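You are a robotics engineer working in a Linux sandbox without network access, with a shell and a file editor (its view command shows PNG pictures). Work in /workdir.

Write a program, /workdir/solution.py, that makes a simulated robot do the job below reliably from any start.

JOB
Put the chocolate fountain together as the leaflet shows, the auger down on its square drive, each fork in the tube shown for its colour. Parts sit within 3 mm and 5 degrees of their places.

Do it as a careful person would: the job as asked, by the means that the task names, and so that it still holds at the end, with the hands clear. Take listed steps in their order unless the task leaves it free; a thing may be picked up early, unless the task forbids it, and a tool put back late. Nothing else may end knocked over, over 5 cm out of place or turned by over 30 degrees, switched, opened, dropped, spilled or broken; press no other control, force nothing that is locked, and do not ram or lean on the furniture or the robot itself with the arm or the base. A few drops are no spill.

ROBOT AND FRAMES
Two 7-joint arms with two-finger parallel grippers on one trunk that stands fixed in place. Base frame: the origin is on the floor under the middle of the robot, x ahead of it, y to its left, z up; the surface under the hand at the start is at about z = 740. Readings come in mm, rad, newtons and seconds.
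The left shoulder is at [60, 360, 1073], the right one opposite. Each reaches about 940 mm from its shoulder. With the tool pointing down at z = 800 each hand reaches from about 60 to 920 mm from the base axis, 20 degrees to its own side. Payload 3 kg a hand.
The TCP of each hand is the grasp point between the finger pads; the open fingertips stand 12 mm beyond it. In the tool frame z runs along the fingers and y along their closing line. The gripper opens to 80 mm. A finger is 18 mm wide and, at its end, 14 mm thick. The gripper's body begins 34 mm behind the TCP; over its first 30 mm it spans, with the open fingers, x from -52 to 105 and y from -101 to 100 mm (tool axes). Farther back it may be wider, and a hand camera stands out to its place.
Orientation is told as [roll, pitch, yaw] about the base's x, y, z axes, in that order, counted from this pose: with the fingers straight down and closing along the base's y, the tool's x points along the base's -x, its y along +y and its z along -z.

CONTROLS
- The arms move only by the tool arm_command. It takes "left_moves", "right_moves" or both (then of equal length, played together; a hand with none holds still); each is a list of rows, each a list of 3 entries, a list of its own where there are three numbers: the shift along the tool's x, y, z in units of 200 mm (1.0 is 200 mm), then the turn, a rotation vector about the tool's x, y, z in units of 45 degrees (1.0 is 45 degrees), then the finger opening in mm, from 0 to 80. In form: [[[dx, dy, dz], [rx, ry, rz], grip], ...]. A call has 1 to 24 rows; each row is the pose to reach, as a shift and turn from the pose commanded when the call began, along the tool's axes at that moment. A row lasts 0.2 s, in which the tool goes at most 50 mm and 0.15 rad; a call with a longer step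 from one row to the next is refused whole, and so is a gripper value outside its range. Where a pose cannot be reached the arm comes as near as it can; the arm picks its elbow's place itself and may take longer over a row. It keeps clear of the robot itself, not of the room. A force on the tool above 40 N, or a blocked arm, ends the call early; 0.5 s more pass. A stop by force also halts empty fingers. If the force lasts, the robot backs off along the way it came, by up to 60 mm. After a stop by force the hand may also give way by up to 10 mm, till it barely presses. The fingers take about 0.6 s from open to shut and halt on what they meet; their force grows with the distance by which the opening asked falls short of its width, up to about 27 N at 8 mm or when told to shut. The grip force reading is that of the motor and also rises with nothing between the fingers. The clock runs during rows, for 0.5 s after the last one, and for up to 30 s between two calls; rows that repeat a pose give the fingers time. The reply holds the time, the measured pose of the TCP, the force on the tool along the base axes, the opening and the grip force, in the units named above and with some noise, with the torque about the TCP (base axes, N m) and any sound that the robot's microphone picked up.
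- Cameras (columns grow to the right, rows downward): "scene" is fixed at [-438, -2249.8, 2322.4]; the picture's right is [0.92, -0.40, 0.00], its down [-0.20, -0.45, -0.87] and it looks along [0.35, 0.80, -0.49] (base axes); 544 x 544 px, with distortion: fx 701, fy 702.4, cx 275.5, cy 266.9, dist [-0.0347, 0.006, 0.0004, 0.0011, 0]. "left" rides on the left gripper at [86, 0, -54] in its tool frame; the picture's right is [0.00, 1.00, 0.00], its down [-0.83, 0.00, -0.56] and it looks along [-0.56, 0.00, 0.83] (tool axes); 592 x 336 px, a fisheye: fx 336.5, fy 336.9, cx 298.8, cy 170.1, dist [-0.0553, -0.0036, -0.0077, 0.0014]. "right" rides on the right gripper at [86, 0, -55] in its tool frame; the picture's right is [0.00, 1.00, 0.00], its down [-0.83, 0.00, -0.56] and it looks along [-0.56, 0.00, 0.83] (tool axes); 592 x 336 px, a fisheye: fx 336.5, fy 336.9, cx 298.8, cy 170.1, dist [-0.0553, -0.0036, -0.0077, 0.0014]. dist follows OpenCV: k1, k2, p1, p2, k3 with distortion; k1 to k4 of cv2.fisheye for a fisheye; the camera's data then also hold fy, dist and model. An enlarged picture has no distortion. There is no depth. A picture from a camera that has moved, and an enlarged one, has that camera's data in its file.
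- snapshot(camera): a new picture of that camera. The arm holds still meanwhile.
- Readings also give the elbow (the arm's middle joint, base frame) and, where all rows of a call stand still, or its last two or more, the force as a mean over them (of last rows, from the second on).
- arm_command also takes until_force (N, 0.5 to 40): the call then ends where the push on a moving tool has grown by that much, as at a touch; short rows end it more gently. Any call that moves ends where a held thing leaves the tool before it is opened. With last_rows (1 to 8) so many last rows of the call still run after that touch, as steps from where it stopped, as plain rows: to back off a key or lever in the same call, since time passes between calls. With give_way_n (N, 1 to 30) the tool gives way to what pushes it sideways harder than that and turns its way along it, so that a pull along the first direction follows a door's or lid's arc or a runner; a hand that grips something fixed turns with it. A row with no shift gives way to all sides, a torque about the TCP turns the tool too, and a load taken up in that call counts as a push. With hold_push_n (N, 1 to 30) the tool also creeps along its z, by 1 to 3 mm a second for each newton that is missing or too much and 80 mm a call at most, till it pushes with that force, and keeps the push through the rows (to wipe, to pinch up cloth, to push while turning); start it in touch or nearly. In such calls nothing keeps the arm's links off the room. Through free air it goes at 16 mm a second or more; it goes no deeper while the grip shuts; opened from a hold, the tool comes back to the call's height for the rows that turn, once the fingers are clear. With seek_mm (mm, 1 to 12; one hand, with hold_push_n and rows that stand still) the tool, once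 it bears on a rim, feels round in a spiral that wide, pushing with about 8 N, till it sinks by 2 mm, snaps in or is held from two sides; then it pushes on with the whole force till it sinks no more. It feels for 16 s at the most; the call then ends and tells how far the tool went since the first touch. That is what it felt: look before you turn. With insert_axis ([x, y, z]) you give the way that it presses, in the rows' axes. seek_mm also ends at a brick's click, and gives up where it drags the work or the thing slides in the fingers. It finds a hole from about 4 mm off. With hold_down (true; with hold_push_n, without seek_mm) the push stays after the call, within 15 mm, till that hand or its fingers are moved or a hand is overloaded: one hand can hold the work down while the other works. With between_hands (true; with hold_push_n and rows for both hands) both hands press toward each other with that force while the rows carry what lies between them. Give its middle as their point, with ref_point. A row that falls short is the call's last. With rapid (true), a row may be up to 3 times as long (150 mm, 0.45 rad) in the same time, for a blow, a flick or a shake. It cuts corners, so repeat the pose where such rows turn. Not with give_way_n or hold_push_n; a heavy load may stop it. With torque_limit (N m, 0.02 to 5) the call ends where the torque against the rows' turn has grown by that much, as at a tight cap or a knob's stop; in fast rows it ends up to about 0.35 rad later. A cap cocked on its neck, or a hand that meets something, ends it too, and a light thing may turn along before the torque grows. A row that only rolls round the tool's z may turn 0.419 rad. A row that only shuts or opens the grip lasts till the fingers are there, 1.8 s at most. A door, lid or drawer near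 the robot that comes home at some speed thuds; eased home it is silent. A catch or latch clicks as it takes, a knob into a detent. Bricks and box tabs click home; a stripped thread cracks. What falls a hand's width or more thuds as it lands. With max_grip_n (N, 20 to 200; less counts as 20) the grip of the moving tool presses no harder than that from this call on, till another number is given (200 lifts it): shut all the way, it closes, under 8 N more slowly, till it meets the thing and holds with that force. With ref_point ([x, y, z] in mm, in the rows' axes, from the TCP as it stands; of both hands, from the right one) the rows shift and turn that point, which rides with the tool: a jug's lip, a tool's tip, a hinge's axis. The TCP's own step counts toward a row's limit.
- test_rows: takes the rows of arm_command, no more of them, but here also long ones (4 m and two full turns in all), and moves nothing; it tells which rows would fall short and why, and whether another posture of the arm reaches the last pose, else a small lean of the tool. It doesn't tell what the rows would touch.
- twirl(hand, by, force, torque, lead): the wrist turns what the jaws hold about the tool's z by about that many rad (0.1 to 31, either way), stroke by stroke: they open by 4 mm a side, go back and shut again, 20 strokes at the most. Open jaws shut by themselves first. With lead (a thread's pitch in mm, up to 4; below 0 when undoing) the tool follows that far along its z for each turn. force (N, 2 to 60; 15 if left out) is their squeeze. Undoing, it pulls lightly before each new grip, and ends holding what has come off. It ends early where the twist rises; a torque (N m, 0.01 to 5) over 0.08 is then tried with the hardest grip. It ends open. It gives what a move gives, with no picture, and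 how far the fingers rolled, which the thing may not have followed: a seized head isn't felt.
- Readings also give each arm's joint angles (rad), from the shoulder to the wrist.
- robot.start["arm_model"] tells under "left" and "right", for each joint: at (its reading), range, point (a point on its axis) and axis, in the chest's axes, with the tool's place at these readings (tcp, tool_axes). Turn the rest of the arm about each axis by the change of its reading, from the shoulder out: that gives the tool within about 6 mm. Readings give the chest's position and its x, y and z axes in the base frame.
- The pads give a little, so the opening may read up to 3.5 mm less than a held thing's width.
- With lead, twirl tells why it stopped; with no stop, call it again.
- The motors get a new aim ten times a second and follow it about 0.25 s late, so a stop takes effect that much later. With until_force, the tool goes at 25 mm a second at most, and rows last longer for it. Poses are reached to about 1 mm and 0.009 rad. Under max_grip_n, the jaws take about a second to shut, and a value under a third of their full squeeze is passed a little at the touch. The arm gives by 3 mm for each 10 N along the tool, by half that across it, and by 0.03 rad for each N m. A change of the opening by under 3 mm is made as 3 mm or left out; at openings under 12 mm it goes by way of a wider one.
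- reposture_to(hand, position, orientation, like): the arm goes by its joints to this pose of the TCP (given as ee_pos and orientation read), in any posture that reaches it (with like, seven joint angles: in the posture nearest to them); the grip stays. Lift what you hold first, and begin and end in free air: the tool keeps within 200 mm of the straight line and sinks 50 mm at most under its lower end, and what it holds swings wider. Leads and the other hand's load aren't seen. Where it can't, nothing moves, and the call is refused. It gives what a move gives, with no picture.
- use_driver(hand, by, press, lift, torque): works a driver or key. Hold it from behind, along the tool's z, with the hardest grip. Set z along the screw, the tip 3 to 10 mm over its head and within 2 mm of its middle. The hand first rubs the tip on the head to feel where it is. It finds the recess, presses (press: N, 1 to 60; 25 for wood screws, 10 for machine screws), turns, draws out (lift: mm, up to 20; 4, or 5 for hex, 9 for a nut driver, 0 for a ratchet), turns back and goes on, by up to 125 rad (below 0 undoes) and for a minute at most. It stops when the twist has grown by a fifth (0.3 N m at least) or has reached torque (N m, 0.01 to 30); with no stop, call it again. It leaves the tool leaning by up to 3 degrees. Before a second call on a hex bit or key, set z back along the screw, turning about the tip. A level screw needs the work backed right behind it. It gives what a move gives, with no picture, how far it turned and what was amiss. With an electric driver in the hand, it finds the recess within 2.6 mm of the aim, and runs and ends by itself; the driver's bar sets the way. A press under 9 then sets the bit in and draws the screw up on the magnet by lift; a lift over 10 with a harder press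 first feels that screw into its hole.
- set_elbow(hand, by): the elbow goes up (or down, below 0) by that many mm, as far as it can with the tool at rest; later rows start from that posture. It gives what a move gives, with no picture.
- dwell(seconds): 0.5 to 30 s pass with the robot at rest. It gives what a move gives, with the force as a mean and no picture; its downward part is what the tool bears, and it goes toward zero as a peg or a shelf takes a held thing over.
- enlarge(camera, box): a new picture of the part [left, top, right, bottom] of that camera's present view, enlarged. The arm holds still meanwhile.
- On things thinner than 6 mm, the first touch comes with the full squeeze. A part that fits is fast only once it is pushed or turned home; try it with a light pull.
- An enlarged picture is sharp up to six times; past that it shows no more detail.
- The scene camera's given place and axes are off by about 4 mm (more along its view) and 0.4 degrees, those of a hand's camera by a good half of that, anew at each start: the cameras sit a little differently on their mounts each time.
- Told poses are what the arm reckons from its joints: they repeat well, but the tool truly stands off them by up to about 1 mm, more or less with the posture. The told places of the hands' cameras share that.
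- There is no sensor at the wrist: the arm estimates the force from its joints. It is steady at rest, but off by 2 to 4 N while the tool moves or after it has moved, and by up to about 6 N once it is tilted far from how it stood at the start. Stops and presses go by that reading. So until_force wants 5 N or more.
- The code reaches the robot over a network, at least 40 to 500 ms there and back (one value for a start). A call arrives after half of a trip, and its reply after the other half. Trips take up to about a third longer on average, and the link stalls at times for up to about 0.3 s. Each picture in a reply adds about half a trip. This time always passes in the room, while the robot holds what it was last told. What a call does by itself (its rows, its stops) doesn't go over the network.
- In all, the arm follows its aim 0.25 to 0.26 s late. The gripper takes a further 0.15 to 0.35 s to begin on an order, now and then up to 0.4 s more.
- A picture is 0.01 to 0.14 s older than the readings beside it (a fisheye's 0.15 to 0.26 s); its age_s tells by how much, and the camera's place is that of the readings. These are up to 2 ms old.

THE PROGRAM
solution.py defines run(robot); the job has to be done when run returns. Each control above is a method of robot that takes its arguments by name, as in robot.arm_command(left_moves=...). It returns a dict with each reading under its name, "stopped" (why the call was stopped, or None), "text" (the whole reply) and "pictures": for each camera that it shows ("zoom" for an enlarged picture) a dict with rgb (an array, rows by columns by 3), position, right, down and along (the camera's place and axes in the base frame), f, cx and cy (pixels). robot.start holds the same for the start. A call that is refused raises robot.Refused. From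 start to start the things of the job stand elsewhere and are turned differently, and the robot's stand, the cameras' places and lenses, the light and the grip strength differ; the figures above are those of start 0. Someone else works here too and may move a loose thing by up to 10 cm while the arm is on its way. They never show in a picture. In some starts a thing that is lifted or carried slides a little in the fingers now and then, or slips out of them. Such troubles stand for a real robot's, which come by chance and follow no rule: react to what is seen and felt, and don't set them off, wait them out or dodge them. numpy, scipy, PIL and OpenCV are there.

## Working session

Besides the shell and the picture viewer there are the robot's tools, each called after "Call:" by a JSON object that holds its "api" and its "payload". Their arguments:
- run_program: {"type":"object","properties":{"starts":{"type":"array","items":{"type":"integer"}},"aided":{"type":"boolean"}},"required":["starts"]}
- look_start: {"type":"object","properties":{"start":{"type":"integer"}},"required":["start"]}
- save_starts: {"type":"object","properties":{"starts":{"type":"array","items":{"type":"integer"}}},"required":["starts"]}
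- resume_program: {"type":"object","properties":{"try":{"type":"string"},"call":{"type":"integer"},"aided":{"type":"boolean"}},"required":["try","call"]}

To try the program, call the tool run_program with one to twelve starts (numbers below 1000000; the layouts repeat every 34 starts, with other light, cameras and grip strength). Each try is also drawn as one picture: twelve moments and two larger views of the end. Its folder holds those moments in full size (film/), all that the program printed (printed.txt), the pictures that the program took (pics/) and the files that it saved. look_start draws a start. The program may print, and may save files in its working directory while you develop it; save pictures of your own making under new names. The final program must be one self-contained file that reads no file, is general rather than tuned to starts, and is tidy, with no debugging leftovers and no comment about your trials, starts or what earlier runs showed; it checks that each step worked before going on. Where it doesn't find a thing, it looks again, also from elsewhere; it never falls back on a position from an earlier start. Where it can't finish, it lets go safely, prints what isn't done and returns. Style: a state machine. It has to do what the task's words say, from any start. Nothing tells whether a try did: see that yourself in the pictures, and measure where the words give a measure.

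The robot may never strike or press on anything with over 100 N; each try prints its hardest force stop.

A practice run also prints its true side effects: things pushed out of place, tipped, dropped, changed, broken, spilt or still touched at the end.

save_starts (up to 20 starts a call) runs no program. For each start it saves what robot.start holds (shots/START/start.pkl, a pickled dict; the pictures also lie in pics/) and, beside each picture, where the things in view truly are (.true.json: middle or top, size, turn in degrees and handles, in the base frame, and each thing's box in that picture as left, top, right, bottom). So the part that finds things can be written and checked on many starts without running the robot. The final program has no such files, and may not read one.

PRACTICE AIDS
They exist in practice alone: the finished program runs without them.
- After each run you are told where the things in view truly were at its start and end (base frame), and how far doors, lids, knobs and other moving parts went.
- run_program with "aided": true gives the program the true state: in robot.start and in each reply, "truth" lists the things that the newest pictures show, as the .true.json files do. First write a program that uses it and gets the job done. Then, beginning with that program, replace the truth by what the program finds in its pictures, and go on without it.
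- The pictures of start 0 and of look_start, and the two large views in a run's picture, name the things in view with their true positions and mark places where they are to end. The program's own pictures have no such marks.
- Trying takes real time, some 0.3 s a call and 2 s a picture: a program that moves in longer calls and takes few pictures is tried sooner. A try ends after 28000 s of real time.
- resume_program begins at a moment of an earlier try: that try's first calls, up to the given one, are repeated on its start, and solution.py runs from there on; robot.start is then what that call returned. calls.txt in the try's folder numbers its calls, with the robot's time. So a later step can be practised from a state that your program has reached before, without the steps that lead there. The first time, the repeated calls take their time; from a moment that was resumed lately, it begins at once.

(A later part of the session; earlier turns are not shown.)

```bash
cd /workdir && cat dev/endcheck.py && python dev/endcheck.py <<'E'
439: fountain base middle [630.0, -34.0, 797.0], turned 1.0 degrees; fountain basin middle [596.0, -33.0, 845.0], turned -54.0 degrees; riser tube middle [597.0, -34.0, 876.0], turned -149.0 degrees; large tier middle [597.0, -34.0, 879.0], turned 3.0 degrees; riser tube middle [597.0, -34.0, 931.0], turned 3.0 degrees; medium tier middle [598.0, -34.0, 936.0], turned 5.0 degrees; riser tube middle [598.0, -35.0, 987.0], turned 5.0 degrees; small tier middle [598.0, -35.0, 993.0], turned -98.0 degrees; fountain crown middle [598.0, -34.0, 1025.0], turned 135.0 degrees; auger middle [597.0, -33.0, 942.0], turned 176.0 degrees; dipping fork middle [721.0, -89.0, 832.0], turned 91.0 degrees; dipping fork middle [724.0, -51.0, 832.0], turned 91.0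 degrees; dipping fork middle [722.0, -12.0, 832.0], turned 91.0 degrees; dipping fork middle [722.0, 25.0, 832.0], turned 90.0 degrees
440: fountain base middle [576.0, 36.0, 797.0], turned -96.0 degrees; fountain basin middle [580.0, 68.0, 845.0], turned -100.0 degrees; riser tube middle [579.0, 67.0, 987.0], turned 74.0 degrees; large tier middle [580.0, 68.0, 879.0], turned 132.0 degrees; riser tube middle [580.0, 67.0, 876.0], turned -162.0 degrees; medium tier middle [580.0, 67.0, 936.0], turned -66.0 degrees; riser tube middle [580.0, 67.0, 931.0], turned -9.0 degrees; small tier middle [579.0, 67.0, 993.0], turned -104.0 degrees; fountain crown middle [579.0, 67.0, 1025.0], turned -140.0 degrees; auger middle [580.0, 68.0, 941.0], turned -93.0 degrees; dipping fork middle [510.0, -51.0, 832.0], turned -7.0 degrees; dipping fork middle [547.0, -55.0, 832.0], turned -6.0 degrees; dipping fork middle [585.0, -59.0, 832.0], turned -7.0 degrees; dipping fork middle [623.0, -64.0, 832.0], turned -6.0 degrees
441: fountain base middle [510.0, 52.0, 797.0], turned 46.0 degrees; fountain basin middle [487.0, 30.0, 845.0], turned -126.0 degrees; riser tube middle [487.0, 30.0, 876.0], turned -168.0 degrees; large tier middle [487.0, 30.0, 879.0], turned 164.0 degrees; riser tube middle [487.0, 30.0, 987.0], turned -3.0 degrees; medium tier middle [487.0, 30.0, 936.0], turned 79.0 degrees; riser tube middle [487.0, 30.0, 931.0], turned -30.0 degrees; small tier middle [487.0, 30.0, 993.0], turned -112.0 degrees; fountain crown middle [487.0, 30.0, 1025.0], turned -172.0 degrees; auger middle [486.0, 29.0, 941.0], turned -135.0 degrees; dipping fork middle [615.0, 81.0, 832.0], turned 136.0 degrees; dipping fork middle [590.0, 108.0, 832.0], turned 136.0 degrees; dipping fork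 middle [562.0, 133.0, 832.0], turned 151.0 degrees
442: fountain base middle [632.0, -37.0, 797.0], turned 172.0 degrees; fountain basin middle [665.0, -43.0, 845.0], turned -14.0 degrees; riser tube middle [664.0, -43.0, 987.0], turned -83.0 degrees; large tier middle [664.0, -42.0, 879.0], turned -100.0 degrees; medium tier middle [664.0, -43.0, 936.0], turned -91.0 degrees; riser tube middle [665.0, -43.0, 931.0], turned -61.0 degrees; small tier middle [664.0, -42.0, 993.0], turned -31.0 degrees; fountain crown middle [664.0, -42.0, 1025.0], turned -134.0 degrees; auger middle [664.0, -42.0, 941.0], turned -98.0 degrees; dipping fork middle [547.0, 32.0, 832.0], turned -98.0 degrees; dipping fork middle [542.0, -6.0, 832.0], turned -98.0 degrees; dipping fork middle [537.0, -43.0, 832.0], turned -98.0 degrees; dipping fork middle [531.0, -80.0, 832.0], turned -98.0 degrees
443: fountain base middle [607.0, 2.0, 797.0], turned 90.0 degrees; fountain basin middle [607.0, -30.0, 845.0], turned -112.0 degrees; large tier middle [606.0, -30.0, 879.0], turned 88.0 degrees; riser tube middle [606.0, -31.0, 987.0], turned -119.0 degrees; medium tier middle [606.0, -31.0, 936.0], turned -55.0 degrees; small tier middle [606.0, -31.0, 993.0], turned 159.0 degrees; fountain crown middle [607.0, -30.0, 1025.0], turned -137.0 degrees; auger middle [606.0, -31.0, 941.0], turned -96.0 degrees; dipping fork middle [662.0, 97.0, 832.0], turned -179.0 degrees; dipping fork middle [625.0, 97.0, 832.0], turned -180.0 degrees; dipping fork middle [586.0, 95.0, 832.0], turned -179.0 degrees; dipping fork middle [549.0, 95.0, 832.0], turned -180.0 degrees
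444: fountain base middle [507.0, 5.0, 797.0], turned -93.0 degrees; fountain basin middle [509.0, 38.0, 845.0], turned -134.0 degrees; riser tube middle [508.0, 37.0, 931.0], turned 33.0 degrees; large tier middle [509.0, 38.0, 879.0], turned 38.0 degrees; riser tube middle [509.0, 37.0, 987.0], turned -41.0 degrees; medium tier middle [509.0, 37.0, 936.0], turned -21.0 degrees; riser tube middle [509.0, 37.0, 876.0], turned 61.0 degrees; small tier middle [509.0, 37.0, 993.0], turned -46.0 degrees; fountain crown middle [509.0, 37.0, 1025.0], turned 89.0 degrees; auger middle [510.0, 38.0, 941.0], turned -178.0 degrees; dipping fork middle [446.0, -85.0, 832.0], turned -52.0 degrees; dipping fork middle [485.0, -87.0, 832.0], turned -2.0 degrees; dipping fork middle [523.0, -88.0, 832.0], turned 48.0 degrees; dipping fork middle [560.0, -89.0, 832.0], turned -2.0 degrees
445: fountain base middle [578.0, 13.0, 797.0], turned 112.0 degrees; fountain basin middle [589.0, -18.0, 845.0], turned -52.0 degrees; riser tube middle [589.0, -18.0, 876.0], turned -94.0 degrees; large tier middle [589.0, -19.0, 879.0], turned -127.0 degrees; riser tube middle [590.0, -18.0, 931.0], turned -84.0 degrees; medium tier middle [589.0, -19.0, 936.0], turned 124.0 degrees; riser tube middle [590.0, -19.0, 987.0], turned -47.0 degrees; small tier middle [589.0, -18.0, 993.0], turned -6.0 degrees; fountain crown middle [589.0, -19.0, 1025.0], turned -31.0 degrees; auger middle [589.0, -18.0, 941.0], turned -159.0 degrees; dipping fork middle [595.0, 120.0, 832.0], turned -159.0 degrees; dipping fork middle [560.0, 106.0, 832.0], turned -143.0 degrees; dipping fork middle [524.0, 92.0, 832.0], turned -158.0 degrees; dipping fork middle [489.0, 78.0, 832.0], turned -159.0 degrees
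446: fountain base middle [592.0, -1.0, 797.0], turned -106.0 degrees; fountain basin middle [602.0, 29.0, 845.0], turned -109.0 degrees; riser tube middle [601.0, 30.0, 987.0], turned 64.0 degrees; large tier middle [603.0, 29.0, 879.0], turned -30.0 degrees; riser tube middle [602.0, 29.0, 931.0], turned -178.0 degrees; medium tier middle [602.0, 29.0, 936.0], turned 70.0 degrees; riser tube middle [602.0, 29.0, 876.0], turned -102.0 degrees; small tier middle [601.0, 31.0, 993.0], turned -116.0 degrees; fountain crown middle [601.0, 30.0, 1025.0], turned -91.0 degrees; auger middle [602.0, 30.0, 941.0], turned 157.0 degrees; dipping fork middle [513.0, -76.0, 832.0], turned -16.0 degrees; dipping fork middle [550.0, -87.0, 832.0], turned -16.0 degrees; dipping fork middle [585.0, -96.0, 832.0], turned -36.0 degrees; dipping fork middle [622.0, -107.0, 832.0], turned -38.0 degrees
447: fountain base middle [491.0, 51.0, 797.0], turned -160.0 degrees; fountain basin middle [522.0, 61.0, 845.0], turned -120.0 degrees; large tier middle [522.0, 61.0, 879.0], turned -160.0 degrees; riser tube middle [523.0, 61.0, 987.0], turned -7.0 degrees; medium tier middle [523.0, 60.0, 936.0], turned 127.0 degrees; small tier middle [522.0, 61.0, 993.0], turned 50.0 degrees; fountain crown middle [523.0, 61.0, 1025.0], turned 41.0 degrees; auger middle [522.0, 61.0, 941.0], turned -159.0 degrees; dipping fork middle [384.0, 70.0, 832.0], turned -70.0 degrees; dipping fork middle [397.0, 36.0, 832.0], turned -69.0 degrees; dipping fork middle [411.0, 0.0, 832.0], turned -62.0 degrees; dipping fork middle [424.0, -36.0, 832.0], turned -69.0 degrees
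448: fountain base middle [602.0, 16.0, 797.0], turned -16.0 degrees; fountain basin middle [570.0, 25.0, 845.0], turned -118.0 degrees; riser tube middle [570.0, 25.0, 876.0], turned 135.0 degrees; large tier middle [570.0, 26.0, 879.0], turned -20.0 degrees; riser tube middle [570.0, 25.0, 931.0], turned 13.0 degrees; medium tier middle [570.0, 25.0, 936.0], turned 25.0 degrees; riser tube middle [570.0, 25.0, 987.0], turned -16.0 degrees; small tier middle [570.0, 25.0, 993.0], turned -103.0 degrees; fountain crown middle [570.0, 26.0, 1025.0], turned 26.0 degrees; auger middle [570.0, 26.0, 941.0], turned -109.0 degrees; dipping fork middle [677.0, -63.0, 832.0], turned 89.0 degrees; dipping fork middle [688.0, -27.0, 832.0], turned 74.0 degrees; dipping fork middle [699.0, 9.0, 832.0], turned 74.0 degrees; dipping fork middle [707.0, 47.0, 832.0], turned 74.0 degrees
449: fountain base middle [376.0, 116.0, 797.0], turned -143.0 degrees; fountain basin middle [403.0, 134.0, 845.0], turned -105.0 degrees; riser tube middle [402.0, 134.0, 876.0], turned 133.0 degrees; large tier middle [402.0, 135.0, 879.0], turned 52.0 degrees; riser tube middle [403.0, 134.0, 987.0], turned -1.0 degrees; medium tier middle [403.0, 135.0, 936.0], turned -85.0 degrees; riser tube middle [403.0, 135.0, 931.0], turned 172.0 degrees; small tier middle [403.0, 134.0, 993.0], turned -157.0 degrees; fountain crown middle [403.0, 134.0, 1025.0], turned -142.0 degrees; auger middle [403.0, 135.0, 941.0], turned -56.0 degrees; dipping fork middle [267.0, 104.0, 832.0], turned -53.0 degrees; dipping fork middle [291.0, 74.0, 832.0], turned -53.0 degrees; dipping fork middle [312.0, 44.0, 832.0], turned -68.0 degrees; dipping fork middle [336.0, 14.0, 832.0], turned -53.0 degrees
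450: fountain base middle [643.0, 21.0, 797.0], turned -97.0 degrees; fountain basin middle [648.0, 53.0, 845.0], turned -112.0 degrees; riser tube middle [649.0, 53.0, 987.0], turned -88.0 degrees; large tier middle [650.0, 53.0, 879.0], turned -74.0 degrees; riser tube middle [649.0, 53.0, 876.0], turned 136.0 degrees; medium tier middle [648.0, 54.0, 936.0], turned 130.0 degrees; riser tube middle [649.0, 53.0, 931.0], turned 38.0 degrees; small tier middle [649.0, 53.0, 993.0], turned -13.0 degrees; fountain crown middle [649.0, 53.0, 1025.0], turned -158.0 degrees; auger middle [648.0, 54.0, 941.0], turned -96.0 degrees; dipping fork middle [577.0, -64.0, 832.0], turned -7.0 degrees; dipping fork middle [614.0, -70.0, 832.0], turned 0.0 degrees; dipping fork middle [652.0, -73.0, 832.0], turned -7.0 degrees; dipping fork middle [689.0, -78.0, 832.0], turned -7.0 degrees
E
ls runs/037_start441/film; ls runs/037_start441/pics | tail -8
```

```text
"""usage: endcheck.py < text  (lines: start, then the 'truly, at the end' line)"""
import sys,re,numpy as np
for line in sys.stdin:
    if not line.strip(): continue
    tag,rest=line.split(':',1)
    T=[(m[1].strip(),np.array(eval(m[2])),float(m[3])) for m in re.finditer(r'([a-z ]+) middle (\[.*?\]), turned (-?[\d.]+)',rest)]
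    _,c,yaw=next(t for t in T if t[0]=='fountain base'); a=np.radians(yaw); R=np.array([[np.cos(a),-np.sin(a)],[np.sin(a),np.cos(a)]]); ax=c[:2]+R@[-33.05,1.05]
    tower=[np.hypot(*(p[:2]-ax)) for n,p,_ in T if n in('fountain basin','riser tube','large tier','medium tier','small tier','fountain crown','auger')]
    forks=[min(np.hypot(*(p[:2]-ax-R@[126,y])) for y in(57,19,-19,-57)) for n,p,_ in T if n=='dipping fork']
    print(tag,'tower max %.1f'%max(tower),'forks max %.1f'%max(forks),'z',sorted(int(p[2]) for n,p,_ in T if n not in('door slab','side wall','gable wall','fountain base')))
439 tower max 1.8 forks max 3.0 z [832, 832, 832, 832, 845, 876, 879, 931, 936, 942, 987, 993, 1025]
440 tower max 2.3 forks max 1.8 z [832, 832, 832, 832, 845, 876, 879, 931, 936, 941, 987, 993, 1025]
441 tower max 1.3 forks max 3.0 z [832, 832, 832, 845, 876, 879, 931, 936, 941, 987, 993, 1025]
442 tower max 0.9 forks max 1.8 z [832, 832, 832, 832, 845, 879, 931, 936, 941, 987, 993, 1025]
443 tower max 1.5 forks max 2.3 z [832, 832, 832, 832, 845, 879, 936, 941, 987, 993, 1025]
444 tower max 2.0 forks max 1.9 z [832, 832, 832, 832, 845, 876, 879, 931, 936, 941, 987, 993, 1025]
445 tower max 1.1 forks max 0.7 z [832, 832, 832, 832, 845, 876, 879, 931, 936, 941, 987, 993, 1025]
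446 tower max 1.7 forks max 1.8 z [832, 832, 832, 832, 845, 876, 879, 931, 936, 941, 987, 993, 1025]
447 tower max 1.4 forks max 1.9 z [832, 832, 832, 832, 845, 879, 936, 941, 987, 993, 1025]
448 tower max 1.2 forks max 2.2 z [832, 832, 832, 832, 845, 876, 879, 931, 936, 941, 987, 993, 1025]
449 tower max 1.5 forks max 1.8 z [832, 832, 832, 832, 845, 876, 879, 931, 936, 941, 987, 993, 1025]
450 tower max 2.0 forks max 1.0 z [832, 832, 832, 832, 845, 876, 879, 931, 936, 941, 987, 993, 1025]
00_0s.png
01_44s.png
02_79s.png
03_119s.png
04_182s.png
05_257s.png
06_355s.png
07_488s.png
08_669s.png
09_783s.png
10_916s.png
11_1055s.png
736_zoom.json
736_zoom.png
739_zoom.json
739_zoom.png
744_zoom.json
744_zoom.png
748_zoom.json
748_zoom.png
```

View /workdir/runs/037_start441/film.png

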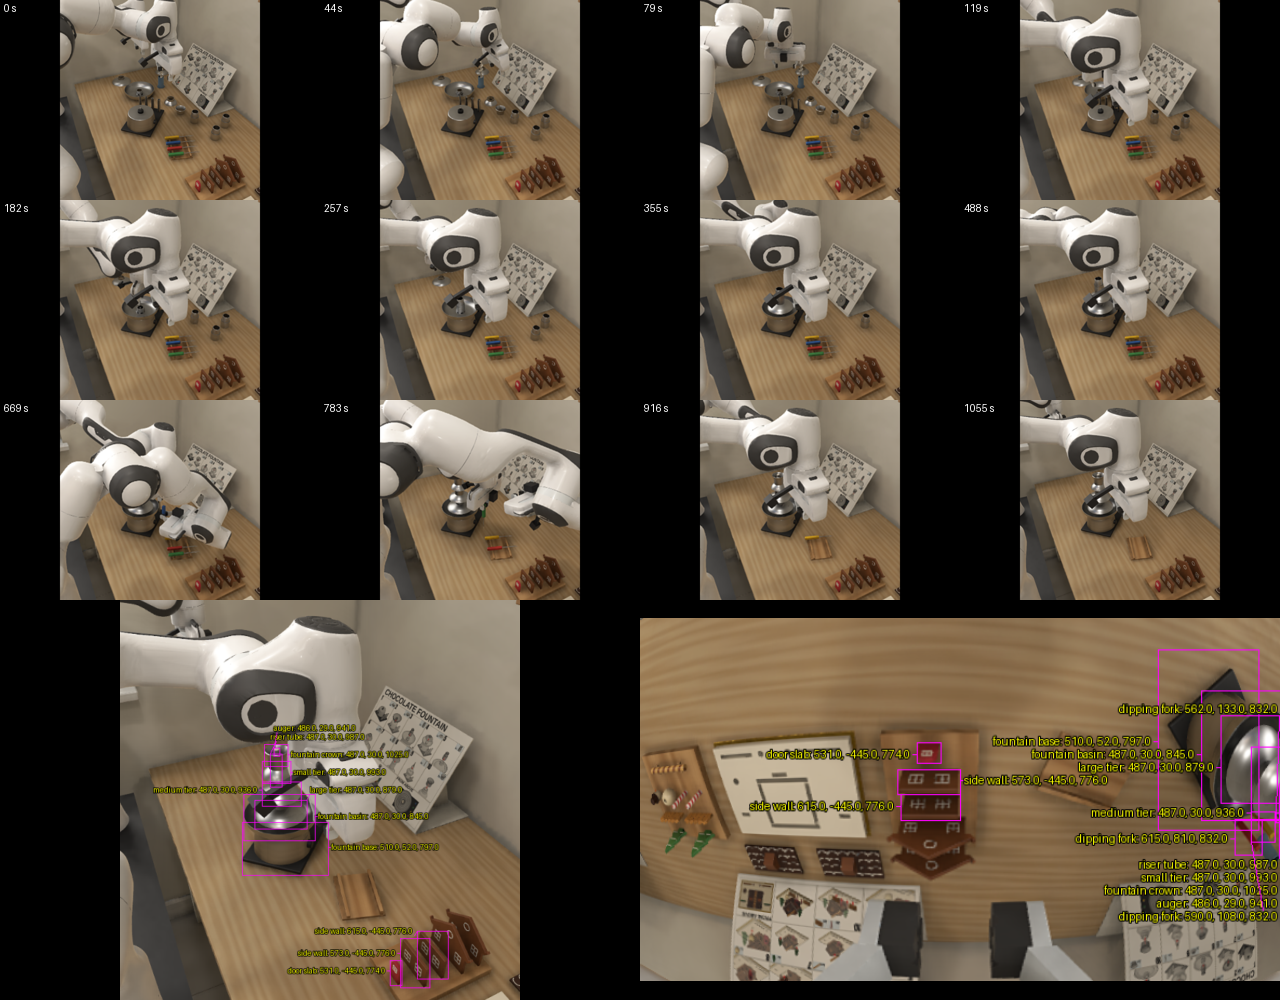

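```bash
cd /workdir && cat dev/off2.py; cat dev/wrap.py | sed -n 1,140p; grep -h -A14 "take plant" runs/035_start428/log.txt | cut -c1-170 | head -70
```

```text
import pickle,glob,sys,numpy as np
np.set_printoptions(suppress=True,precision=1,linewidth=200)
E=[];W=[]
for d in sorted(sum((glob.glob(f'runs/{r}_start*') for r in sys.argv[1:]),[])):
    try:
        if 'progress 13' not in open(d+'/printed.txt').read(): continue
        R=pickle.load(open(d+'/recs.pkl','rb'))
    except Exception: continue
    T=[t for r in R[-25:] for t in r['pic'].get('truth',[])]
    b=[t for t in T if t['name']=='fountain base'][-1]; a=np.radians(b['yaw']); M=np.array([[np.cos(a),np.sin(a)],[-np.sin(a),np.cos(a)]])
    F={}
    for t in R[-1]['pic']['truth']:
        if t['name']=='dipping fork' and abs(t['centre'][2]-832)<4:
            o=M@(np.array(t['centre'][:2])-b['centre'][:2])-[-33.05,1.05]; k=int(np.argmin(abs(o[1]-np.array([57,19,-19,-57])))); F[k]=(o-[126,[57,19,-19,-57][k]],t['tilt'],(t['yaw']-b['yaw'])%180)
    for k,(o,tl,y) in F.items():
        E.append(np.r_[o,k,tl,y])
        if np.hypot(*o)>2.4: print(d,k,o,tl,y)
E=np.array(E); r=np.hypot(E[:,0],E[:,1]); print(len(E),'mean',E[:,:2].mean(0),'sd',E[:,:2].std(0),'rms',np.sqrt((r**2).mean()),'max',r.max(),'tilt',E[:,3].max())
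for k in range(4): print(k,E[E[:,2]==k,:2].mean(0),E[E[:,2]==k,:2].std(0))


# ======================= DEV WRAPPER =======================
import pickle, time as _time, sys as _sys, traceback
np.set_printoptions(suppress=True, precision=1, linewidth=200)
_N={'fountain base':'base','fountain basin':'basin','riser tube':'riser','large tier':'large','medium tier':'medium','small tier':'small','fountain crown':'crown','auger':'auger','narrow pot':'pot','dipping fork':'fork'}
class _D: calls=0; truth=[]; recs=[]; job=None; state=''; pend=[]; t0=_time.process_time(); w0=_time.time()
class _Proxy:
    def __init__(s,r): s._r=r; s.start=r.start; s.Refused=r.Refused
    def __getattr__(s,n):
        f=getattr(s._r,n)
        def g(**k):
            if _time.time()-_D.w0>globals().get('_WALL',3000) or _D.calls>2500: raise KeyError('dev limit')
            _flush(); r=f(**k); _D.calls+=1
            if n in('snapshot','enlarge'):
                _D.truth=r.get('truth',[])
                for p in r['pictures'].values(): p['n']=_D.calls; p['truth']=_D.truth
            elif r.get('stopped') and ('until_force' not in k or 'left the' in r['stopped'] or max(norm(np.array(r[h+'_contact_force'])) for h in HANDS)>16 or 'above' in r['stopped'] or 'back' in r['stopped']): print('   STOP',_D.calls,r['stopped'][:110],[r[h+'_ee_pos'] for h in HANDS if h+'_moves' in k])
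            snd=[l for l in r.get('text','').split('\n') if 'sound' in l.lower() or 'thud' in l.lower() or 'heard' in l.lower()]
            if snd: print('   SOUND',_D.calls,snd)
            return r
        return g
def _true_top(th,T):
    k={'spigot':None,'tube':None,'knob':'auger','handle':'fork'}.get(th.kind,th.kind); out=[]
    for t in T:
        kk=_N.get(t['name']); c=np.array(t['centre'],float)
        if kk=='base':
            ax=c-33.05*heading(t['yaw'])+1.05*heading(t['yaw']+90); ax[2]=840
            if k=='base': out.append((ax,t))
            if th.kind=='tube': out+=[(ax+turned(t['yaw'])@np.r_[p,-6],t) for p in TUBE_PLACES]
        elif kk==k or (th.kind=='spigot' and kk in('basin','riser')):
            H=KINDS[kk].height if kk else 0
            if kk: out.append((c+(10*UP if kk=='basin' else H/2*th.up),t))
    return min(out,key=lambda o:norm(o[0]-th.top),default=(None,None))
_fit=fit
def fit(view,thing,*a,**k):
    f=_fit(view,thing,*a,**k); _D.pend.append((view,thing,f,_D.state)); return f
def _flush():
    P,_D.pend=_D.pend,[]
    for kind in dict.fromkeys('tier' if p[1].kind in TIERS else p[1].kind for p in P):
        Q=[p for p in P if ('tier' if p[1].kind in TIERS else p[1].kind)==kind]
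        view,th,f,st=max(Q,key=lambda p:p[2].score); tt,t=_true_top(f.thing,view.picture.get('truth',[]))
        s=f"   fit#{view.picture['n']} {f.thing.name} {f.score:.2f} d{f.thing.top-th.top} up{np.degrees(f.thing.up[:2]) if not f.thing.lying else round(bearing(f.thing.up),1)}"
        if len(Q)>1: s+=' 2nd %.2f'%sorted(p[2].score for p in Q)[-2]
        if tt is not None: s+=f" ERR{f.thing.top-tt} tilt{t['tilt']}"+(f" dyaw{wrap(bearing(f.thing.axes[:,0])-t['yaw']):.1f}" if kind in('base','auger') else '')
        print(s)
        _D.recs.append(dict(n=view.picture['n'],state=st,pic={k:v for k,v in view.picture.items() if k!='rgb'},tcp=view.tcp,tool=view.tool,place=view.place,cam=view.axes,opening=getattr(view,'opening',80),
            guess=(th.kind,th.top,th.axes),found=(f.thing.kind,f.thing.top,f.thing.axes),score=f.score))
_view=Rig._view
def _v(self,hand,picture):
    v=_view(self,hand,picture); v.opening=self.opening(hand); picture['hand']=hand; picture['mount']=self.mount[hand]; return v
Rig._view=_v
def _swivel(rig,h):
    tcp,R=rig.frame(h); W=arm_state(h,rig.pose(h))[0]; w=W[0,:3]*8/9+W[1,:3]/9; line=unit(w-shoulder(h)); ab=unit(UP-line*line[2]); e=np.array(rig.reply[h+'_elbow'])-shoulder(h)
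    return np.degrees(np.arctan2(dot(e,np.cross(line,ab)),dot(e,ab)))
_locate=locate; _V=[]
def locate(views,lead,scene):
    t0=_time.process_time(); f=_locate(views,lead,scene); _D.pend=[]; T=[t for v in views for t in v.picture.get('truth',[]) if _N.get(t['name'])==lead.kind]
    t=min(T,key=lambda t:norm(f.thing.middle-t['centre']),default=None)
    print(f"    locate#{views[0].picture['n']} {lead.name} lead{lead.middle} -> {f.score:.2f} {f.thing.middle} tilt {f.thing.tilt:.0f}"+(f" ERR{f.thing.middle-t['centre']} tilt{t['tilt']}" if t else '')+f" cpu {_time.process_time()-t0:.0f}")
    P=lambda t:(t.kind,t.top,t.axes,t.colour)
    _V.append(dict(views=[dict(n=v.picture['n'],pic={k:x for k,x in v.picture.items() if k!='rgb'},tcp=v.tcp,tool=v.tool,opening=v.opening) for v in views],lead=P(lead),known=[P(t) for t in scene.things()],found=P(f.thing),score=f.score)); pickle.dump(_V,open('locs.pkl','wb'))
    return f
def _wrap_state(name):
    f=getattr(Job,name)
    def g(self):
        _flush(); _D.state=name; e=self.errand
        if name!='choose': print(f"[{_D.calls} t{self.rig.reply['time']:.0f}] {name}"+(f" {e.purpose} {e.thing.name} {e.hand} {e.score:.0f} pick{e.pick} drop{e.drop}" if name=='take' else ''))
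        try: return f(self)
        finally:
            _flush()
            if name=='resurvey' and self.leads and self.scene.missing(): print('    leads',[l.middle.round().astype(int).tolist() for l in self.leads])
            if name=='survey': print('   ',self.scene.base and (self.scene.base.top[:2],round(bearing(self.scene.base.axes[:,0]))),' '.join(f'{t.colour or t.kind}{t.top[:2].round().astype(int)}' for t in self.scene.loose))
            if name=='calibrate': print('   mounts',{h:np.round(m,2).tolist() for h,m in self.rig.mount.items()},self.scene.base.top,bearing(self.scene.base.axes[:,0]),'left',self.scene.room.left,'edge',self.scene.room.edge,'far',self.scene.room.far)
    g.__name__=name; setattr(Job,name,g)
import inspect as _i
for _n,_f in list(vars(Job).items()):
    if callable(_f) and _f.__code__.co_argcount==1 and _n not in('run','progress','carry_on','look_over') and not _n.startswith('_'): _wrap_state(_n)
_ld=Job.let_down
def _let(self,hand,target,yaw,height,force=8.0):
    h=_ld(self,hand,target,yaw,height,force); print(f"   down#{_D.calls} high {h:.1f} foot-off {(self.rig.held(hand).foot-self.errand.target.foot)[:2]} yaw {yaw:.0f} F{self.rig.reply[hand+'_contact_force']}"); return h
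Job.let_down=_let
_go=Rig.go
def _g(self,hand,goal,pace=40.0):
    _go(self,hand,goal,pace); e=effort(goal-self.pose(hand)); sw=_swivel(self,hand)
    if e>6 or abs(sw)>20: print(f"   go#{_D.calls} {hand} {goal} off {e:.1f} swivel {sw:.0f} slack {arm_state(hand,goal)[1]:.0f} q{np.round(self.reply[hand+'_joint angles'],2).tolist()}")
Rig.go=_g
def run(robot):
    out=_sys.stdout; _sys.stdout=open('log.txt','w',buffering=1)
    try:
        _D.job=Job(_Proxy(robot)); _D.job.MOST_TROUBLES=globals().get('_MOST',Job.MOST_TROUBLES); _D.job.run()
    except Exception: traceback.print_exc(file=_sys.stdout)
    finally:
        _flush(); pickle.dump(_D.recs,open('recs.pkl','wb')); j=_D.job
        _sys.stdout.close(); _sys.stdout=out
        print('END progress',j.progress(),'troubles',dict(j.troubles),'calls',_D.calls,'cpu',round(_time.process_time()-_D.t0),'t',j.rig.reply['time'])
[416 t655] take plant red fork right 14 pick[ 652.8 -242.4  766.4  180.1    0. ] drop[502.1 -96.8 899.   44.5   0. ]
   fit#423 red fork 0.75 d[-4.3 -0.1 -0. ] up-179.8 ERR[-4.5  0.7 -0.1] tilt90
[427 t674] hand_over
   fit#439 red fork 0.79 d[ 0.6 -0.7 -4.5] up[ 0.2 -0.2] 2nd 0.78 ERR[-0.7  0.2 -0.2] tilt0
   fit#439 red fork 0.77 d[0.5 0.6 0. ] up[ 0.3 -0.5] 2nd 0.76 ERR[-0.6  0.2 -0.6] tilt0
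[447 t705] plant
   fit#462 red fork 0.89 d[-0.2  0.1  2.5] up[ 0.  -0.4] 2nd 0.89 ERR[ 0.5  0.5 -0.4] tilt1
   fit#465 tube 0.86 d[-0.3  0.5 -0. ] up[0. 0.] ERR[ 0.2  0.3 -0. ] tilt0
   down#470 high 0.3 foot-off [ 0.3 -0.2] yaw 45 F[0.5, -0.1, 0.7]
[470 t742] check_seated
   fit#474 red fork 0.87 d[-0.8 -1.3  1.4] up[0. 0.] ERR[-0.9  0.4  1.4] tilt0
[474 t746] take plant green fork right 14 pick[ 644.8 -278.4  766.2  180.2    0. ] drop[ 577.8 -104.   899.    54.5    0. ]
   go#477 left [ 400.  400. 1150.    0.    0.] off 1.2 swivel -26 slack 89 q[0.5, -0.79, -0.48, 2.49, -0.33, 1.4, 0.21]
   fit#485 green fork 0.75 d[-5.4  0.1 -0.1] up-179.9 ERR[-5.5  0.6 -0.3] tilt90
[489 t775] hand_over
   fit#500 green fork 0.74 d[-0.   0.7 -4. ] up[0.4 0.7] 2nd 0.73 ERR[-0.4  1.2  1.8] tilt0
   fit#500 green fork 0.73 d[-1.4  0.4 -0.4] up[ 0.7 -0.2] 2nd 0.73 ERR[ 0.   0.3 -0.7] tilt0
[510 t807] plant
   fit#526 green fork 0.86 d[-1.1  0.4  1.1] up[-1.1  0.2] 2nd 0.85 ERR[-0.4  0.5  0.1] tilt1
   fit#529 tube 0.87 d[-0.1  0.5 -0. ] up[0. 0.] ERR[ 0.5  1.  -0. ] tilt0
   down#534 high 0.1 foot-off [ 0.2 -0.8] yaw 55 F[0.5, -0.1, 1.0]
[534 t846] check_seated
   fit#538 green fork 0.85 d[-1.1 -0.7  1.5] up[0. 0.] ERR[-0.4 -0.2  1.5] tilt0
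[538 t851] take plant yellow fork right 13 pick[ 652.4 -170.1  767.6  172.6   -8. ] drop[ 540.  -100.4  899.    44.5    0. ]
   go#541 left [ 400.  400. 1150.    0.    0.] off 1.0 swivel -25 slack 89 q[0.48, -0.79, -0.46, 2.49, -0.33, 1.4, 0.21]
   fit#550 yellow fork 0.76 d[ 0.1 -0.6 -0.2] up-179.8 ERR[-0.5  0.4 -0.3] tilt90
[557 t884] hand_over
   fit#569 yellow fork 0.79 d[ 0.4 -1.9 -1.8] up[ 0.9 -0.2] 2nd 0.78 ERR[-0.4 -0.2 -1.2] tilt1
   fit#569 yellow fork 0.78 d[ 0.5  0.2 -0. ] up[ 0.8 -0.4] 2nd 0.78 ERR[-0.3 -0.1 -1.2] tilt1
[576 t915] plant
   fit#593 yellow fork 0.90 d[-0.2  0.5  0.9] up[-0.1 -0. ] 2nd 0.83 ERR[-0.2  0.7 -1. ] tilt1
   fit#596 tube 0.87 d[-0.3  0.4 -0. ] up[0. 0.] ERR[ 0.3  0.5 -0. ] tilt0
   down#598 high -0.6 foot-off [ 0.5 -0.5] yaw 45 F[1.2, -1.1, 0.7]
[598 t952] check_seated
   fit#602 yellow fork 0.91 d[-1.3 -0.9  1.5] up[0. 0.] ERR[-0.6  0.1  1.5] tilt0
[602 t957] take plant blue fork right 11 pick[ 644.5 -206.4  766.3  157.6    0. ] drop[ 615.6 -107.7  899.  -215.5    0. ]
   go#605 left [ 400.  400. 1150.    0.    0.] off 1.2 swivel -22 slack 89 q[0.42, -0.76, -0.41, 2.5, -0.29, 1.37, 0.16]
   fit#612 blue fork 0.81 d[0.1 0.  0.2] up-179.9 ERR[-0.3  0.8 -0. ] tilt90
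[617 t985] hand_over
   fit#629 blue fork 0.78 d[ 1.5 -1.2 -0.9] up[0.6 0.2] 2nd 0.77 ERR[ 0.4  0.2 -1.3] tilt1
   fit#629 blue fork 0.76 d[ 0.5  0.9 -0.2] up[0.5 0.3] 2nd 0.75 ERR[ 0.4  0.4 -1. ] tilt1
[639 t1017] plant
   fit#658 blue fork 0.86 d[-0.6  0.2  1.3] up[-0.1 -0.1] 2nd 0.86 ERR[-1.2  0.4 -0. ] tilt1
   fit#661 tube 0.88 d[-0.9  0.5 -0. ] up[0. 0.] ERR[-0.3  1.4 -0. ] tilt0
   down#666 high 0.2 foot-off [0.5 0.3] yaw -215 F[0.0, -0.6, 0.3]
[666 t1060] check_seated
   fit#670 blue fork 0.84 d[ 1.  -0.4  1.5] up[0. 0.] ERR[-0.2  0.5  1.5] tilt0
[670 t1065] finish
the fountain is assembled
```

```bash
cd /workdir && python - <<'E'
import glob,cv2,numpy as np
rows=[]
for s in range(439,451):
    fs=sorted(glob.glob(f'runs/037_start{s}/pics/*_zoom.png'),key=lambda f:int(f.split('/')[-1].split('_')[0]))
    im=cv2.imread(fs[-1]); h,w=im.shape[:2]; k=300/max(h,w); im=cv2.resize(im,None,fx=k,fy=k,interpolation=cv2.INTER_AREA)
    c=np.zeros((300,300,3),np.uint8); c[:im.shape[0],:im.shape[1]]=im[:300,:300]; cv2.putText(c,str(s),(5,20),0,0.6,(0,255,255),2); rows.append(c)
cv2.imwrite('v/ends037.png',np.vstack([np.hstack(rows[i:i+4]) for i in (0,4,8)]))
E
```

```text
(no output)
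```

View /workdir/v/ends037.png

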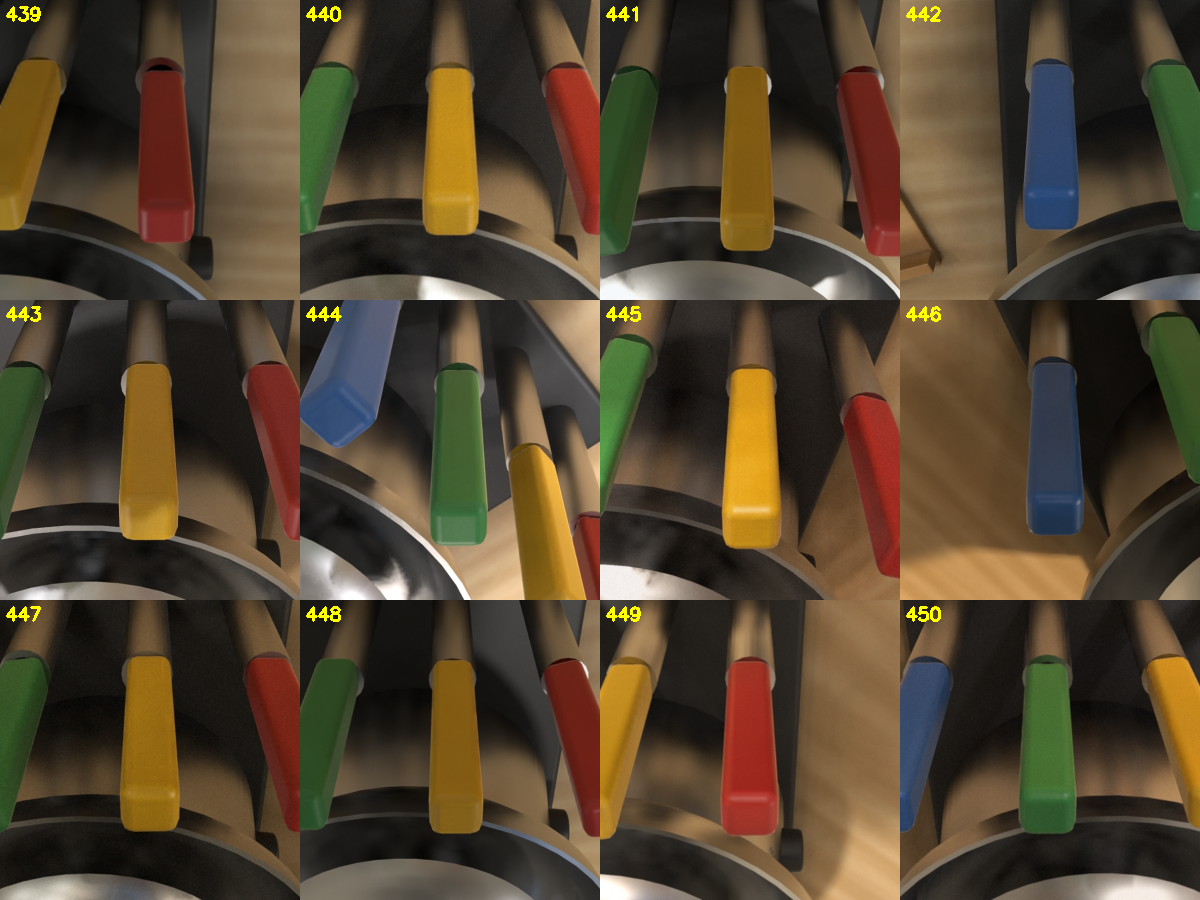

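```bash
cd /workdir && ls runs | sed 's/_start.*//' | uniq -c | tail -14; python dev/off2.py 035; python dev/off2.py 03[0-3] 02[5-8]; python dev/off.py 035 | tail -20; grep -n "def wire" -A48 src/b_geom.py
```

```text
      4 024
      8 025
     12 026
     12 027
     12 028
     12 029
     12 030
      1 031
      1 032
     12 033
     12 034
     12 035
      1 036
     12 037
runs/035_start437 2 [ 2.8 -0.5] 1 89.0
40 mean [ 0.6 -0. ] sd [0.9 0.6] rms 1.2858843382535448 max 2.8477239653812605 tilt 1.0
0 [0.2 0.1] [1.2 0.7]
1 [ 0.2 -0.1] [0.7 0.5]
2 [1.1 0.1] [0.8 0.5]
3 [ 1.  -0.2] [0.4 0.6]
runs/027_start15 2 [ 2.4 -0.5] 1 90.0
runs/028_start6 2 [ 2.8 -0.4] 0 90.0
runs/030_start0 0 [ 1.7 -1.8] 1 74.0
runs/033_start301 3 [ 2.5 -0.6] 0 89.0
runs/033_start305 3 [ 2.9 -1.6] 1 89.0
runs/033_start305 2 [ 2.9 -0.7] 1 89.0
172 mean [ 0.3 -0.2] sd [0.9 0.8] rms 1.245242638480414 max 3.3388156491101566 tilt 1.0
0 [ 0.3 -0.2] [0.7 0.9]
1 [ 0.2 -0.2] [0.7 0.8]
2 [ 0.6 -0.1] [0.8 0.7]
3 [ 0.3 -0.1] [1.1 0.8]
10 mean [[-32.6 -32.7 -32.6 -32.9 -32.8 -32.6 -32.5 -32.7 -33. ]
 [  0.9   0.9   0.8   1.1   1.1   1.    1.1   0.9   1. ]]
[-32.7   1. ]
rms [0.8 0.9 1.  0.9 1.1 1.  1.2 1.2 0.7] max [1.3 1.4 1.5 1.4 2.2 2.2 2.2 2.2 1. ]
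world mean [[-0.   0.1 -0.   0.3  0.4  0.2  0.2  0.2 -0.2]
 [-0.1 -0.1 -0.2 -0.1  0.1 -0.2 -0.4 -0.2  0.1]]
232:    def wire(self, camera, among=()):
233-        """The edges that show from a place, in the base frame, without those that other things hide."""
234-        eye = (camera - self.top) @ self.axes
235-        wires = [auger_wire(eye) if self.kind == "auger" else turned_wire(self.kind, eye)]
236-        if self.kind == "base":
237-            wires += tube_wires()
238-        elif self.kind == "fork":
239-            wires += handle_wires(eye) + tine_wires(eye)
240-        points, along = (part @ self.axes.T for part in joined(wires))
241-        sight, shown = rays(self.top + points, camera), np.ones(len(points), bool)
242-        for other in among:
243-            if norm(other.top - self.top) > 0.01:
244-                shown &= other.distance(sight).min(1) > GRAZING
245-        shown |= shown.sum() < 12
246-        return self.top + points[shown], along[shown]
247-
248-    def distance(self, points):
249-        points = ((points - self.foot) @ self.axes).astype(np.float32)
250-        if self.kind in HOLLOW:
251-            return section_distance(self.kind, points)
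252-        (x, y, z), least = np.moveaxis(points, -1, 0), np.inf
253-        for radius, low, high, *aside in self.shape.body:
254-            a, b = (np.hypot(x - aside[0], y - aside[1]) if aside else np.hypot(x, y)) - radius, np.maximum(low - z, z - high)
255-            least = np.minimum(least, np.hypot(np.maximum(a, 0), np.maximum(b, 0)) + np.minimum(np.maximum(a, b), 0))
256-        return least
257-
258-    def drop(self, up):
259-        """How far it reaches under its middle when its top is toward up."""
260-        outline = self.shape.section if self.kind in HOLLOW else [(r, z) for r, *ends in self.shape.body for z in ends]
261-        radius, height = np.array(outline, float).T
262-        return (radius * norm(up[..., :2])[..., None] + (self.shape.height / 2 - height) * up[..., 2:]).max(-1)
263-
264-    def balls(self):
265-        """Balls (x, y, z, radius) along the edges of its body."""
266-        balls = []
267-        for radius, low, high, *aside in self.shape.body:
268-            size = min(radius if radius < 15 else 7.0, (high - low) / 2)
269-            for z in np.linspace(low + size, high - size, 1 + int((high - low) / 18)):
270-                ring = circle(radius - size, z, 1 + int((radius - size) / 4))[0] + np.r_[aside or (0, 0), 0]
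271-                balls += [np.r_[self.foot + self.axes @ point, size] for point in ring]
272-        return np.array(balls)
```

```bash
cd /workdir && cat src/g_rig.py; grep -n "^def fit" -A52 src/c_view.py
```

```text
# ---------------------------------------------------------------------------------------- arms

class Rig:
    """The two arms with their cameras. load: what a hand holds, in its tool's axes, and caught: at what opening.
    last: where a load was last felt."""

    def __init__(self, robot):
        self.robot, self.reply = robot, robot.start
        self.yaw = {hand: np.degrees(self.reply[hand + "_orientation"][2]) for hand in HANDS}
        self.grip = {hand: min(self.opening(hand), 80.0) for hand in HANDS}
        self.load, self.last, self.caught = dict.fromkeys(HANDS), None, {}
        self.mount = {hand: np.zeros(6) for hand in HANDS}
        self.lens = {hand: self._view(hand, robot.start["pictures"][hand]) for hand in HANDS}

    def frame(self, hand):
        turn = Rotation.from_euler("xyz", self.reply[hand + "_orientation"]).as_matrix()
        return np.array(self.reply[hand + "_ee_pos"], float), turn * [-1, 1, -1]

    def pose(self, hand):
        tcp, axes = self.frame(hand)
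        yaw = self.yaw[hand] + wrap(bearing(axes[:, 1]) - 90 - self.yaw[hand])
        return pose_of(tcp, yaw, np.degrees(np.arctan2(axes[2, 0], -axes[2, 2])))

    def opening(self, hand):
        return float(self.reply[hand + "_opening"])

    def held(self, hand):
        return self.load[hand].out_of(*self.frame(hand))

    def hold(self, hand, thing):
        self.load[hand], self.last = thing.into(*self.frame(hand)), thing

    def holder(self):
        return next((hand for hand in HANDS if self.load[hand]), None)

    def balls(self, hand):
        fingers = finger_balls(max(self.opening(hand), self.grip[hand]))
        return np.concatenate([HAND_BALLS, fingers, *([self.load[hand].balls()] if self.load[hand] else [])])

    def _note(self, reply):
        self.reply = reply
        for hand in filter(self.load.get, HANDS):
            self.last = self.held(hand)
            if abs(self.opening(hand) - self.grip[hand]) < min(abs(self.caught[hand] - self.grip[hand]) / 2, 6.5):
                self.load[hand] = None
                raise Trouble(f"the {self.last.name} has slipped out of the fingers")

    def _command(self, hand, rows, **limits):
        """Tells why the rows were stopped, if they were. If that is a loss of the load, the fingers get time to show it."""
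        self._note(self.robot.arm_command(**{hand + "_moves": rows}, **limits))
        stopped = self.reply["stopped"]
        if stopped and "left the tool" in stopped:
            self._note(self.robot.dwell(seconds=1.5))
            raise Trouble(f"the {hand} hand has lost its hold")
        return stopped

    def move(self, hand, goal, pace=40.0, **limits):
        """A straight move that starts and ends softly. Tells why it was stopped, if it was."""
        start, (tcp, axes) = self.pose(hand), self.frame(hand)
        length = max(norm(goal[:3] - start[:3]) / pace, norm(goal[3:] - start[3:]) / 7.0)
        count = int(length) + (1 if length < 0.4 else 3)
        steps = np.minimum(np.minimum(np.arange(count) + 1, np.arange(count, 0, -1)), 3)
        poses = start + np.cumsum(steps)[:, None] / steps.sum() * (goal - start)
        for chunk in np.array_split(poses, 1 + count // 22):
            turns = Rotation.from_matrix(axes.T @ tool_axes(chunk)).as_rotvec(degrees=True) / 45
            rows = [[shift.tolist(), turn.tolist(), self.grip[hand]] for shift, turn in zip((chunk[:, :3] - tcp) @ axes / 200, turns)]
            self.yaw[hand], tcp, axes = chunk[-1, 3], chunk[-1, :3], tool_axes(chunk[-1])
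            if stopped := self._command(hand, rows, **limits):
                return stopped

    def go(self, hand, goal, pace=40.0):
        if stopped := self.move(hand, goal, pace):
            raise Trouble(f"the {hand} arm was stopped: {stopped}")

    def lift(self, hand, shift):
        self.go(hand, shifted(self.pose(hand), shift), 15.0)

    def draw_back(self, hand):
        self.go(hand, drawn_in(hand, backed(self.pose(hand))), 20.0)

    def raise_elbow(self, hand):
        """Undoes the roll of the upper arm, which builds up as the tool turns and swings the elbow aside."""
        for _ in range(2):
            joints = np.array(self.reply[hand + "_joint angles"], float)
            if abs(joints[2]) > 0.16:
                joints[[0, 2]] += 1.25 * joints[2] * np.array([np.cos(joints[1]), -1])
                with contextlib.suppress(self.robot.Refused):
                    self._note(self.robot.reposture_to(hand=hand, position=self.reply[hand + "_ee_pos"],
                                                       orientation=self.reply[hand + "_orientation"], like=joints.tolist()))

    def settle(self, hand, goal):
        """Goes to a nearby pose as exactly as the arm can."""
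        for _ in range(4):
            if effort(goal - self.pose(hand)) < 0.6:
                return
            self.go(hand, goal, 20.0)
        if effort(goal - self.pose(hand)) > 4:
            raise Trouble(f"the {hand} hand does not reach its place")

    def feel(self, hand, shift, force=8.0):
        """Moves slowly by a shift, till a touch at most. Tells whether there was one."""
        return bool(self.move(hand, shifted(self.pose(hand), shift), 10.0, until_force=force))

    def fingers(self, hand, opening):
        self.grip[hand] = min(float(opening), 80.0)
        self._command(hand, [[[0, 0, 0], [0, 0, 0], self.grip[hand]]])

    def grasp(self, hand, thing, pose, width, play=4.0):
        """Comes in from the backed pose and shuts the fingers on a thing, or spreads them in it, to within play of its width."""
        opening = self.grip[hand]
        self.settle(hand, backed(pose))
        if self.feel(hand, pose[:3] - self.pose(hand)[:3]):
            if norm(pose[:3] - self.pose(hand)[:3]) > 2.5:
                self.draw_back(hand)
                raise Trouble(f"the {hand} hand has met something on its way to the {thing.name}")
            self.go(hand, backed(self.pose(hand), 1.5), 5.0)
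        self.fingers(hand, 0 if width > 0 else 30)
        if abs(self.opening(hand) - abs(width)) > play:
            self.fingers(hand, opening)
            self.draw_back(hand)
            raise Trouble(f"the fingers have not caught the {thing.name}")
        self.caught[hand] = self.opening(hand)
        self.hold(hand, squared(thing, self.pose(hand)))

    def let_go(self, hand):
        """Lets go and draws back. Tells where the load is left."""
        thing, self.load[hand] = self.held(hand), None
        self.fingers(hand, 0 if self.grip[hand] else release_opening(thing))
        self.draw_back(hand)
        return thing

    def look(self, hand, points=None, margin=15.0):
        """A picture at rest: an enlarged one that shows these points with a margin, or else the whole view."""
        self._note(self.robot.dwell(seconds=0.5))
        if points is not None:
            lens, (tcp, axes) = self.lens[hand], self.frame(hand)
            points = lens.tcp + (points - tcp) @ axes @ lens.tool.T
            size = np.array(lens.rgb.shape[1::-1])
            pixels = np.clip(lens.project(points), 0, size)
            half = np.ptp(pixels, axis=0).max() / 2
            if half < 0.6 * size.min():
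                half = np.clip(half + margin * lens.scale(points.mean(0)), 46, size.min() / 2)
                middle = np.clip((pixels.min(0) + pixels.max(0)) / 2, half, size - half)
                box = [int(value) for value in np.r_[middle - half, middle + half]]
                return self._view(hand, self.robot.enlarge(camera=hand, box=box)["pictures"]["zoom"])
        return self._view(hand, self.robot.snapshot(camera=hand)["pictures"][hand])

    def look_at(self, hand, *things, among=()):
        eye = carried(self.pose(hand), np.r_[CAMERA, 0][None])[0, :3]
        return self.look(hand, np.concatenate([thing.wire(eye, among)[0] for thing in things]))

    def _view(self, hand, picture):
        return View(picture, *self.frame(hand), self.opening(hand), self.mount[hand])
98:def fit(view, thing, shifts, turns=(), pivot=None, among=()):
99-    """Lays a thing on the edges of a view. It may go by each of the shifts and turns (base axes), either way."""
100-    moves = np.array([np.r_[shift, 0, 0, 0] for shift in shifts] + [np.r_[0, 0, 0, np.radians(turn)] for turn in turns])
101-    pivot = thing.top if pivot is None else pivot
102-    points, along = thing.wire(view.place, among)
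103-    scale, chance = view.scale(points.mean(0)), np.random.default_rng(0)
104-
105-    def placed(amounts, at=points):
106-        change = np.atleast_2d(amounts) @ moves
107-        turn = Rotation.from_rotvec(change[:, 3:]).as_matrix()
108-        return view.project(pivot + change[:, None, :3] + (at - pivot) @ turn.transpose(0, 2, 1))
109-
110-    def linear(amounts):
111-        pixels = placed(amounts)[0]
112-        normal = unit(placed(amounts, points + 0.1 * along)[0] - pixels)[:, ::-1] * [1, -1]
113-        rates = dot(placed(amounts + 0.01 * np.eye(len(moves))) - pixels, normal).T * 100 / scale
114-        return pixels, normal, np.stack([normal[:, 0] ** 2 - normal[:, 1] ** 2, 2 * normal[:, 0] * normal[:, 1]], -1), rates
115-
116-    kept = np.zeros((1, len(moves)))
117-    for blur, count, spread in ((0.7, 1500 * len(moves), None), (0.45, 2000, 0.8), (0.25, 1000, 0.35)):
118-        _, _, doubled, rates = linear(kept[0])
119-        if spread is None:
120-            trials = chance.uniform(-1, 1, (count, len(moves)))
121-        else:
122-            shape = np.linalg.inv(rates.T @ rates / len(rates) / spread ** 2 + 9 * np.eye(len(moves)))
123-            trials = kept[np.arange(count) % len(kept)] + chance.multivariate_normal(0 * kept[0], shape, count)
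124-        trials, some = np.clip(np.r_[kept, trials], -1, 1), slice(None, None, 1 + len(points) // 150)
125-        scores = dot(sampled(view.edges(blur * scale), placed(trials, points[some])), doubled[some]).mean(1)
126-        kept = trials[np.argsort(0.01 * dot(trials, trials) - scores)[:count // 100]]
127-
128-    amounts, edges = kept[0], view.edges(0.15 * scale)
129-    for window in (0.6, 0.5, 0.4, 0.4):
130-        pixels, normal, doubled, rates = linear(amounts)
131-        offsets = np.linspace(-window, window, 25)
132-        strength = dot(sampled(edges, pixels[:, None] + scale * offsets[:, None] * normal[:, None]), doubled[:, None])
133-        off = offsets[strength.argmax(1)]
134-        weight = np.maximum(strength.max(1), 0) ** 2 * (np.abs(off) < window) / (1 + (off / 0.25) ** 2)
135-        weight *= 600 / (weight.sum() + 1)
136-        amounts = amounts + np.linalg.solve(rates.T * weight @ rates + 4 * np.eye(len(moves)), rates.T @ (weight * off) - 4 * amounts)
137-    seen = view.sees(pixels)
138-    change = amounts @ moves
139-    moved = thing.at(thing.top - pivot).out_of(pivot + change[:3], Rotation.from_rotvec(change[3:]).as_matrix())
140-    return Fit(moved, float(strength[:, 6:-6].max(1).sum() / max(seen.sum(), 0.4 * len(seen))))
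141-
142-
143-def best(options):
144-    """The fit or errand with the highest score."""
145-    return max(options, key=lambda option: option.score)
146-
147-
148-class Search:
149-    """Seeks a thing in any pose, in several views at once, by the edges that known things don't account for.
150-
```

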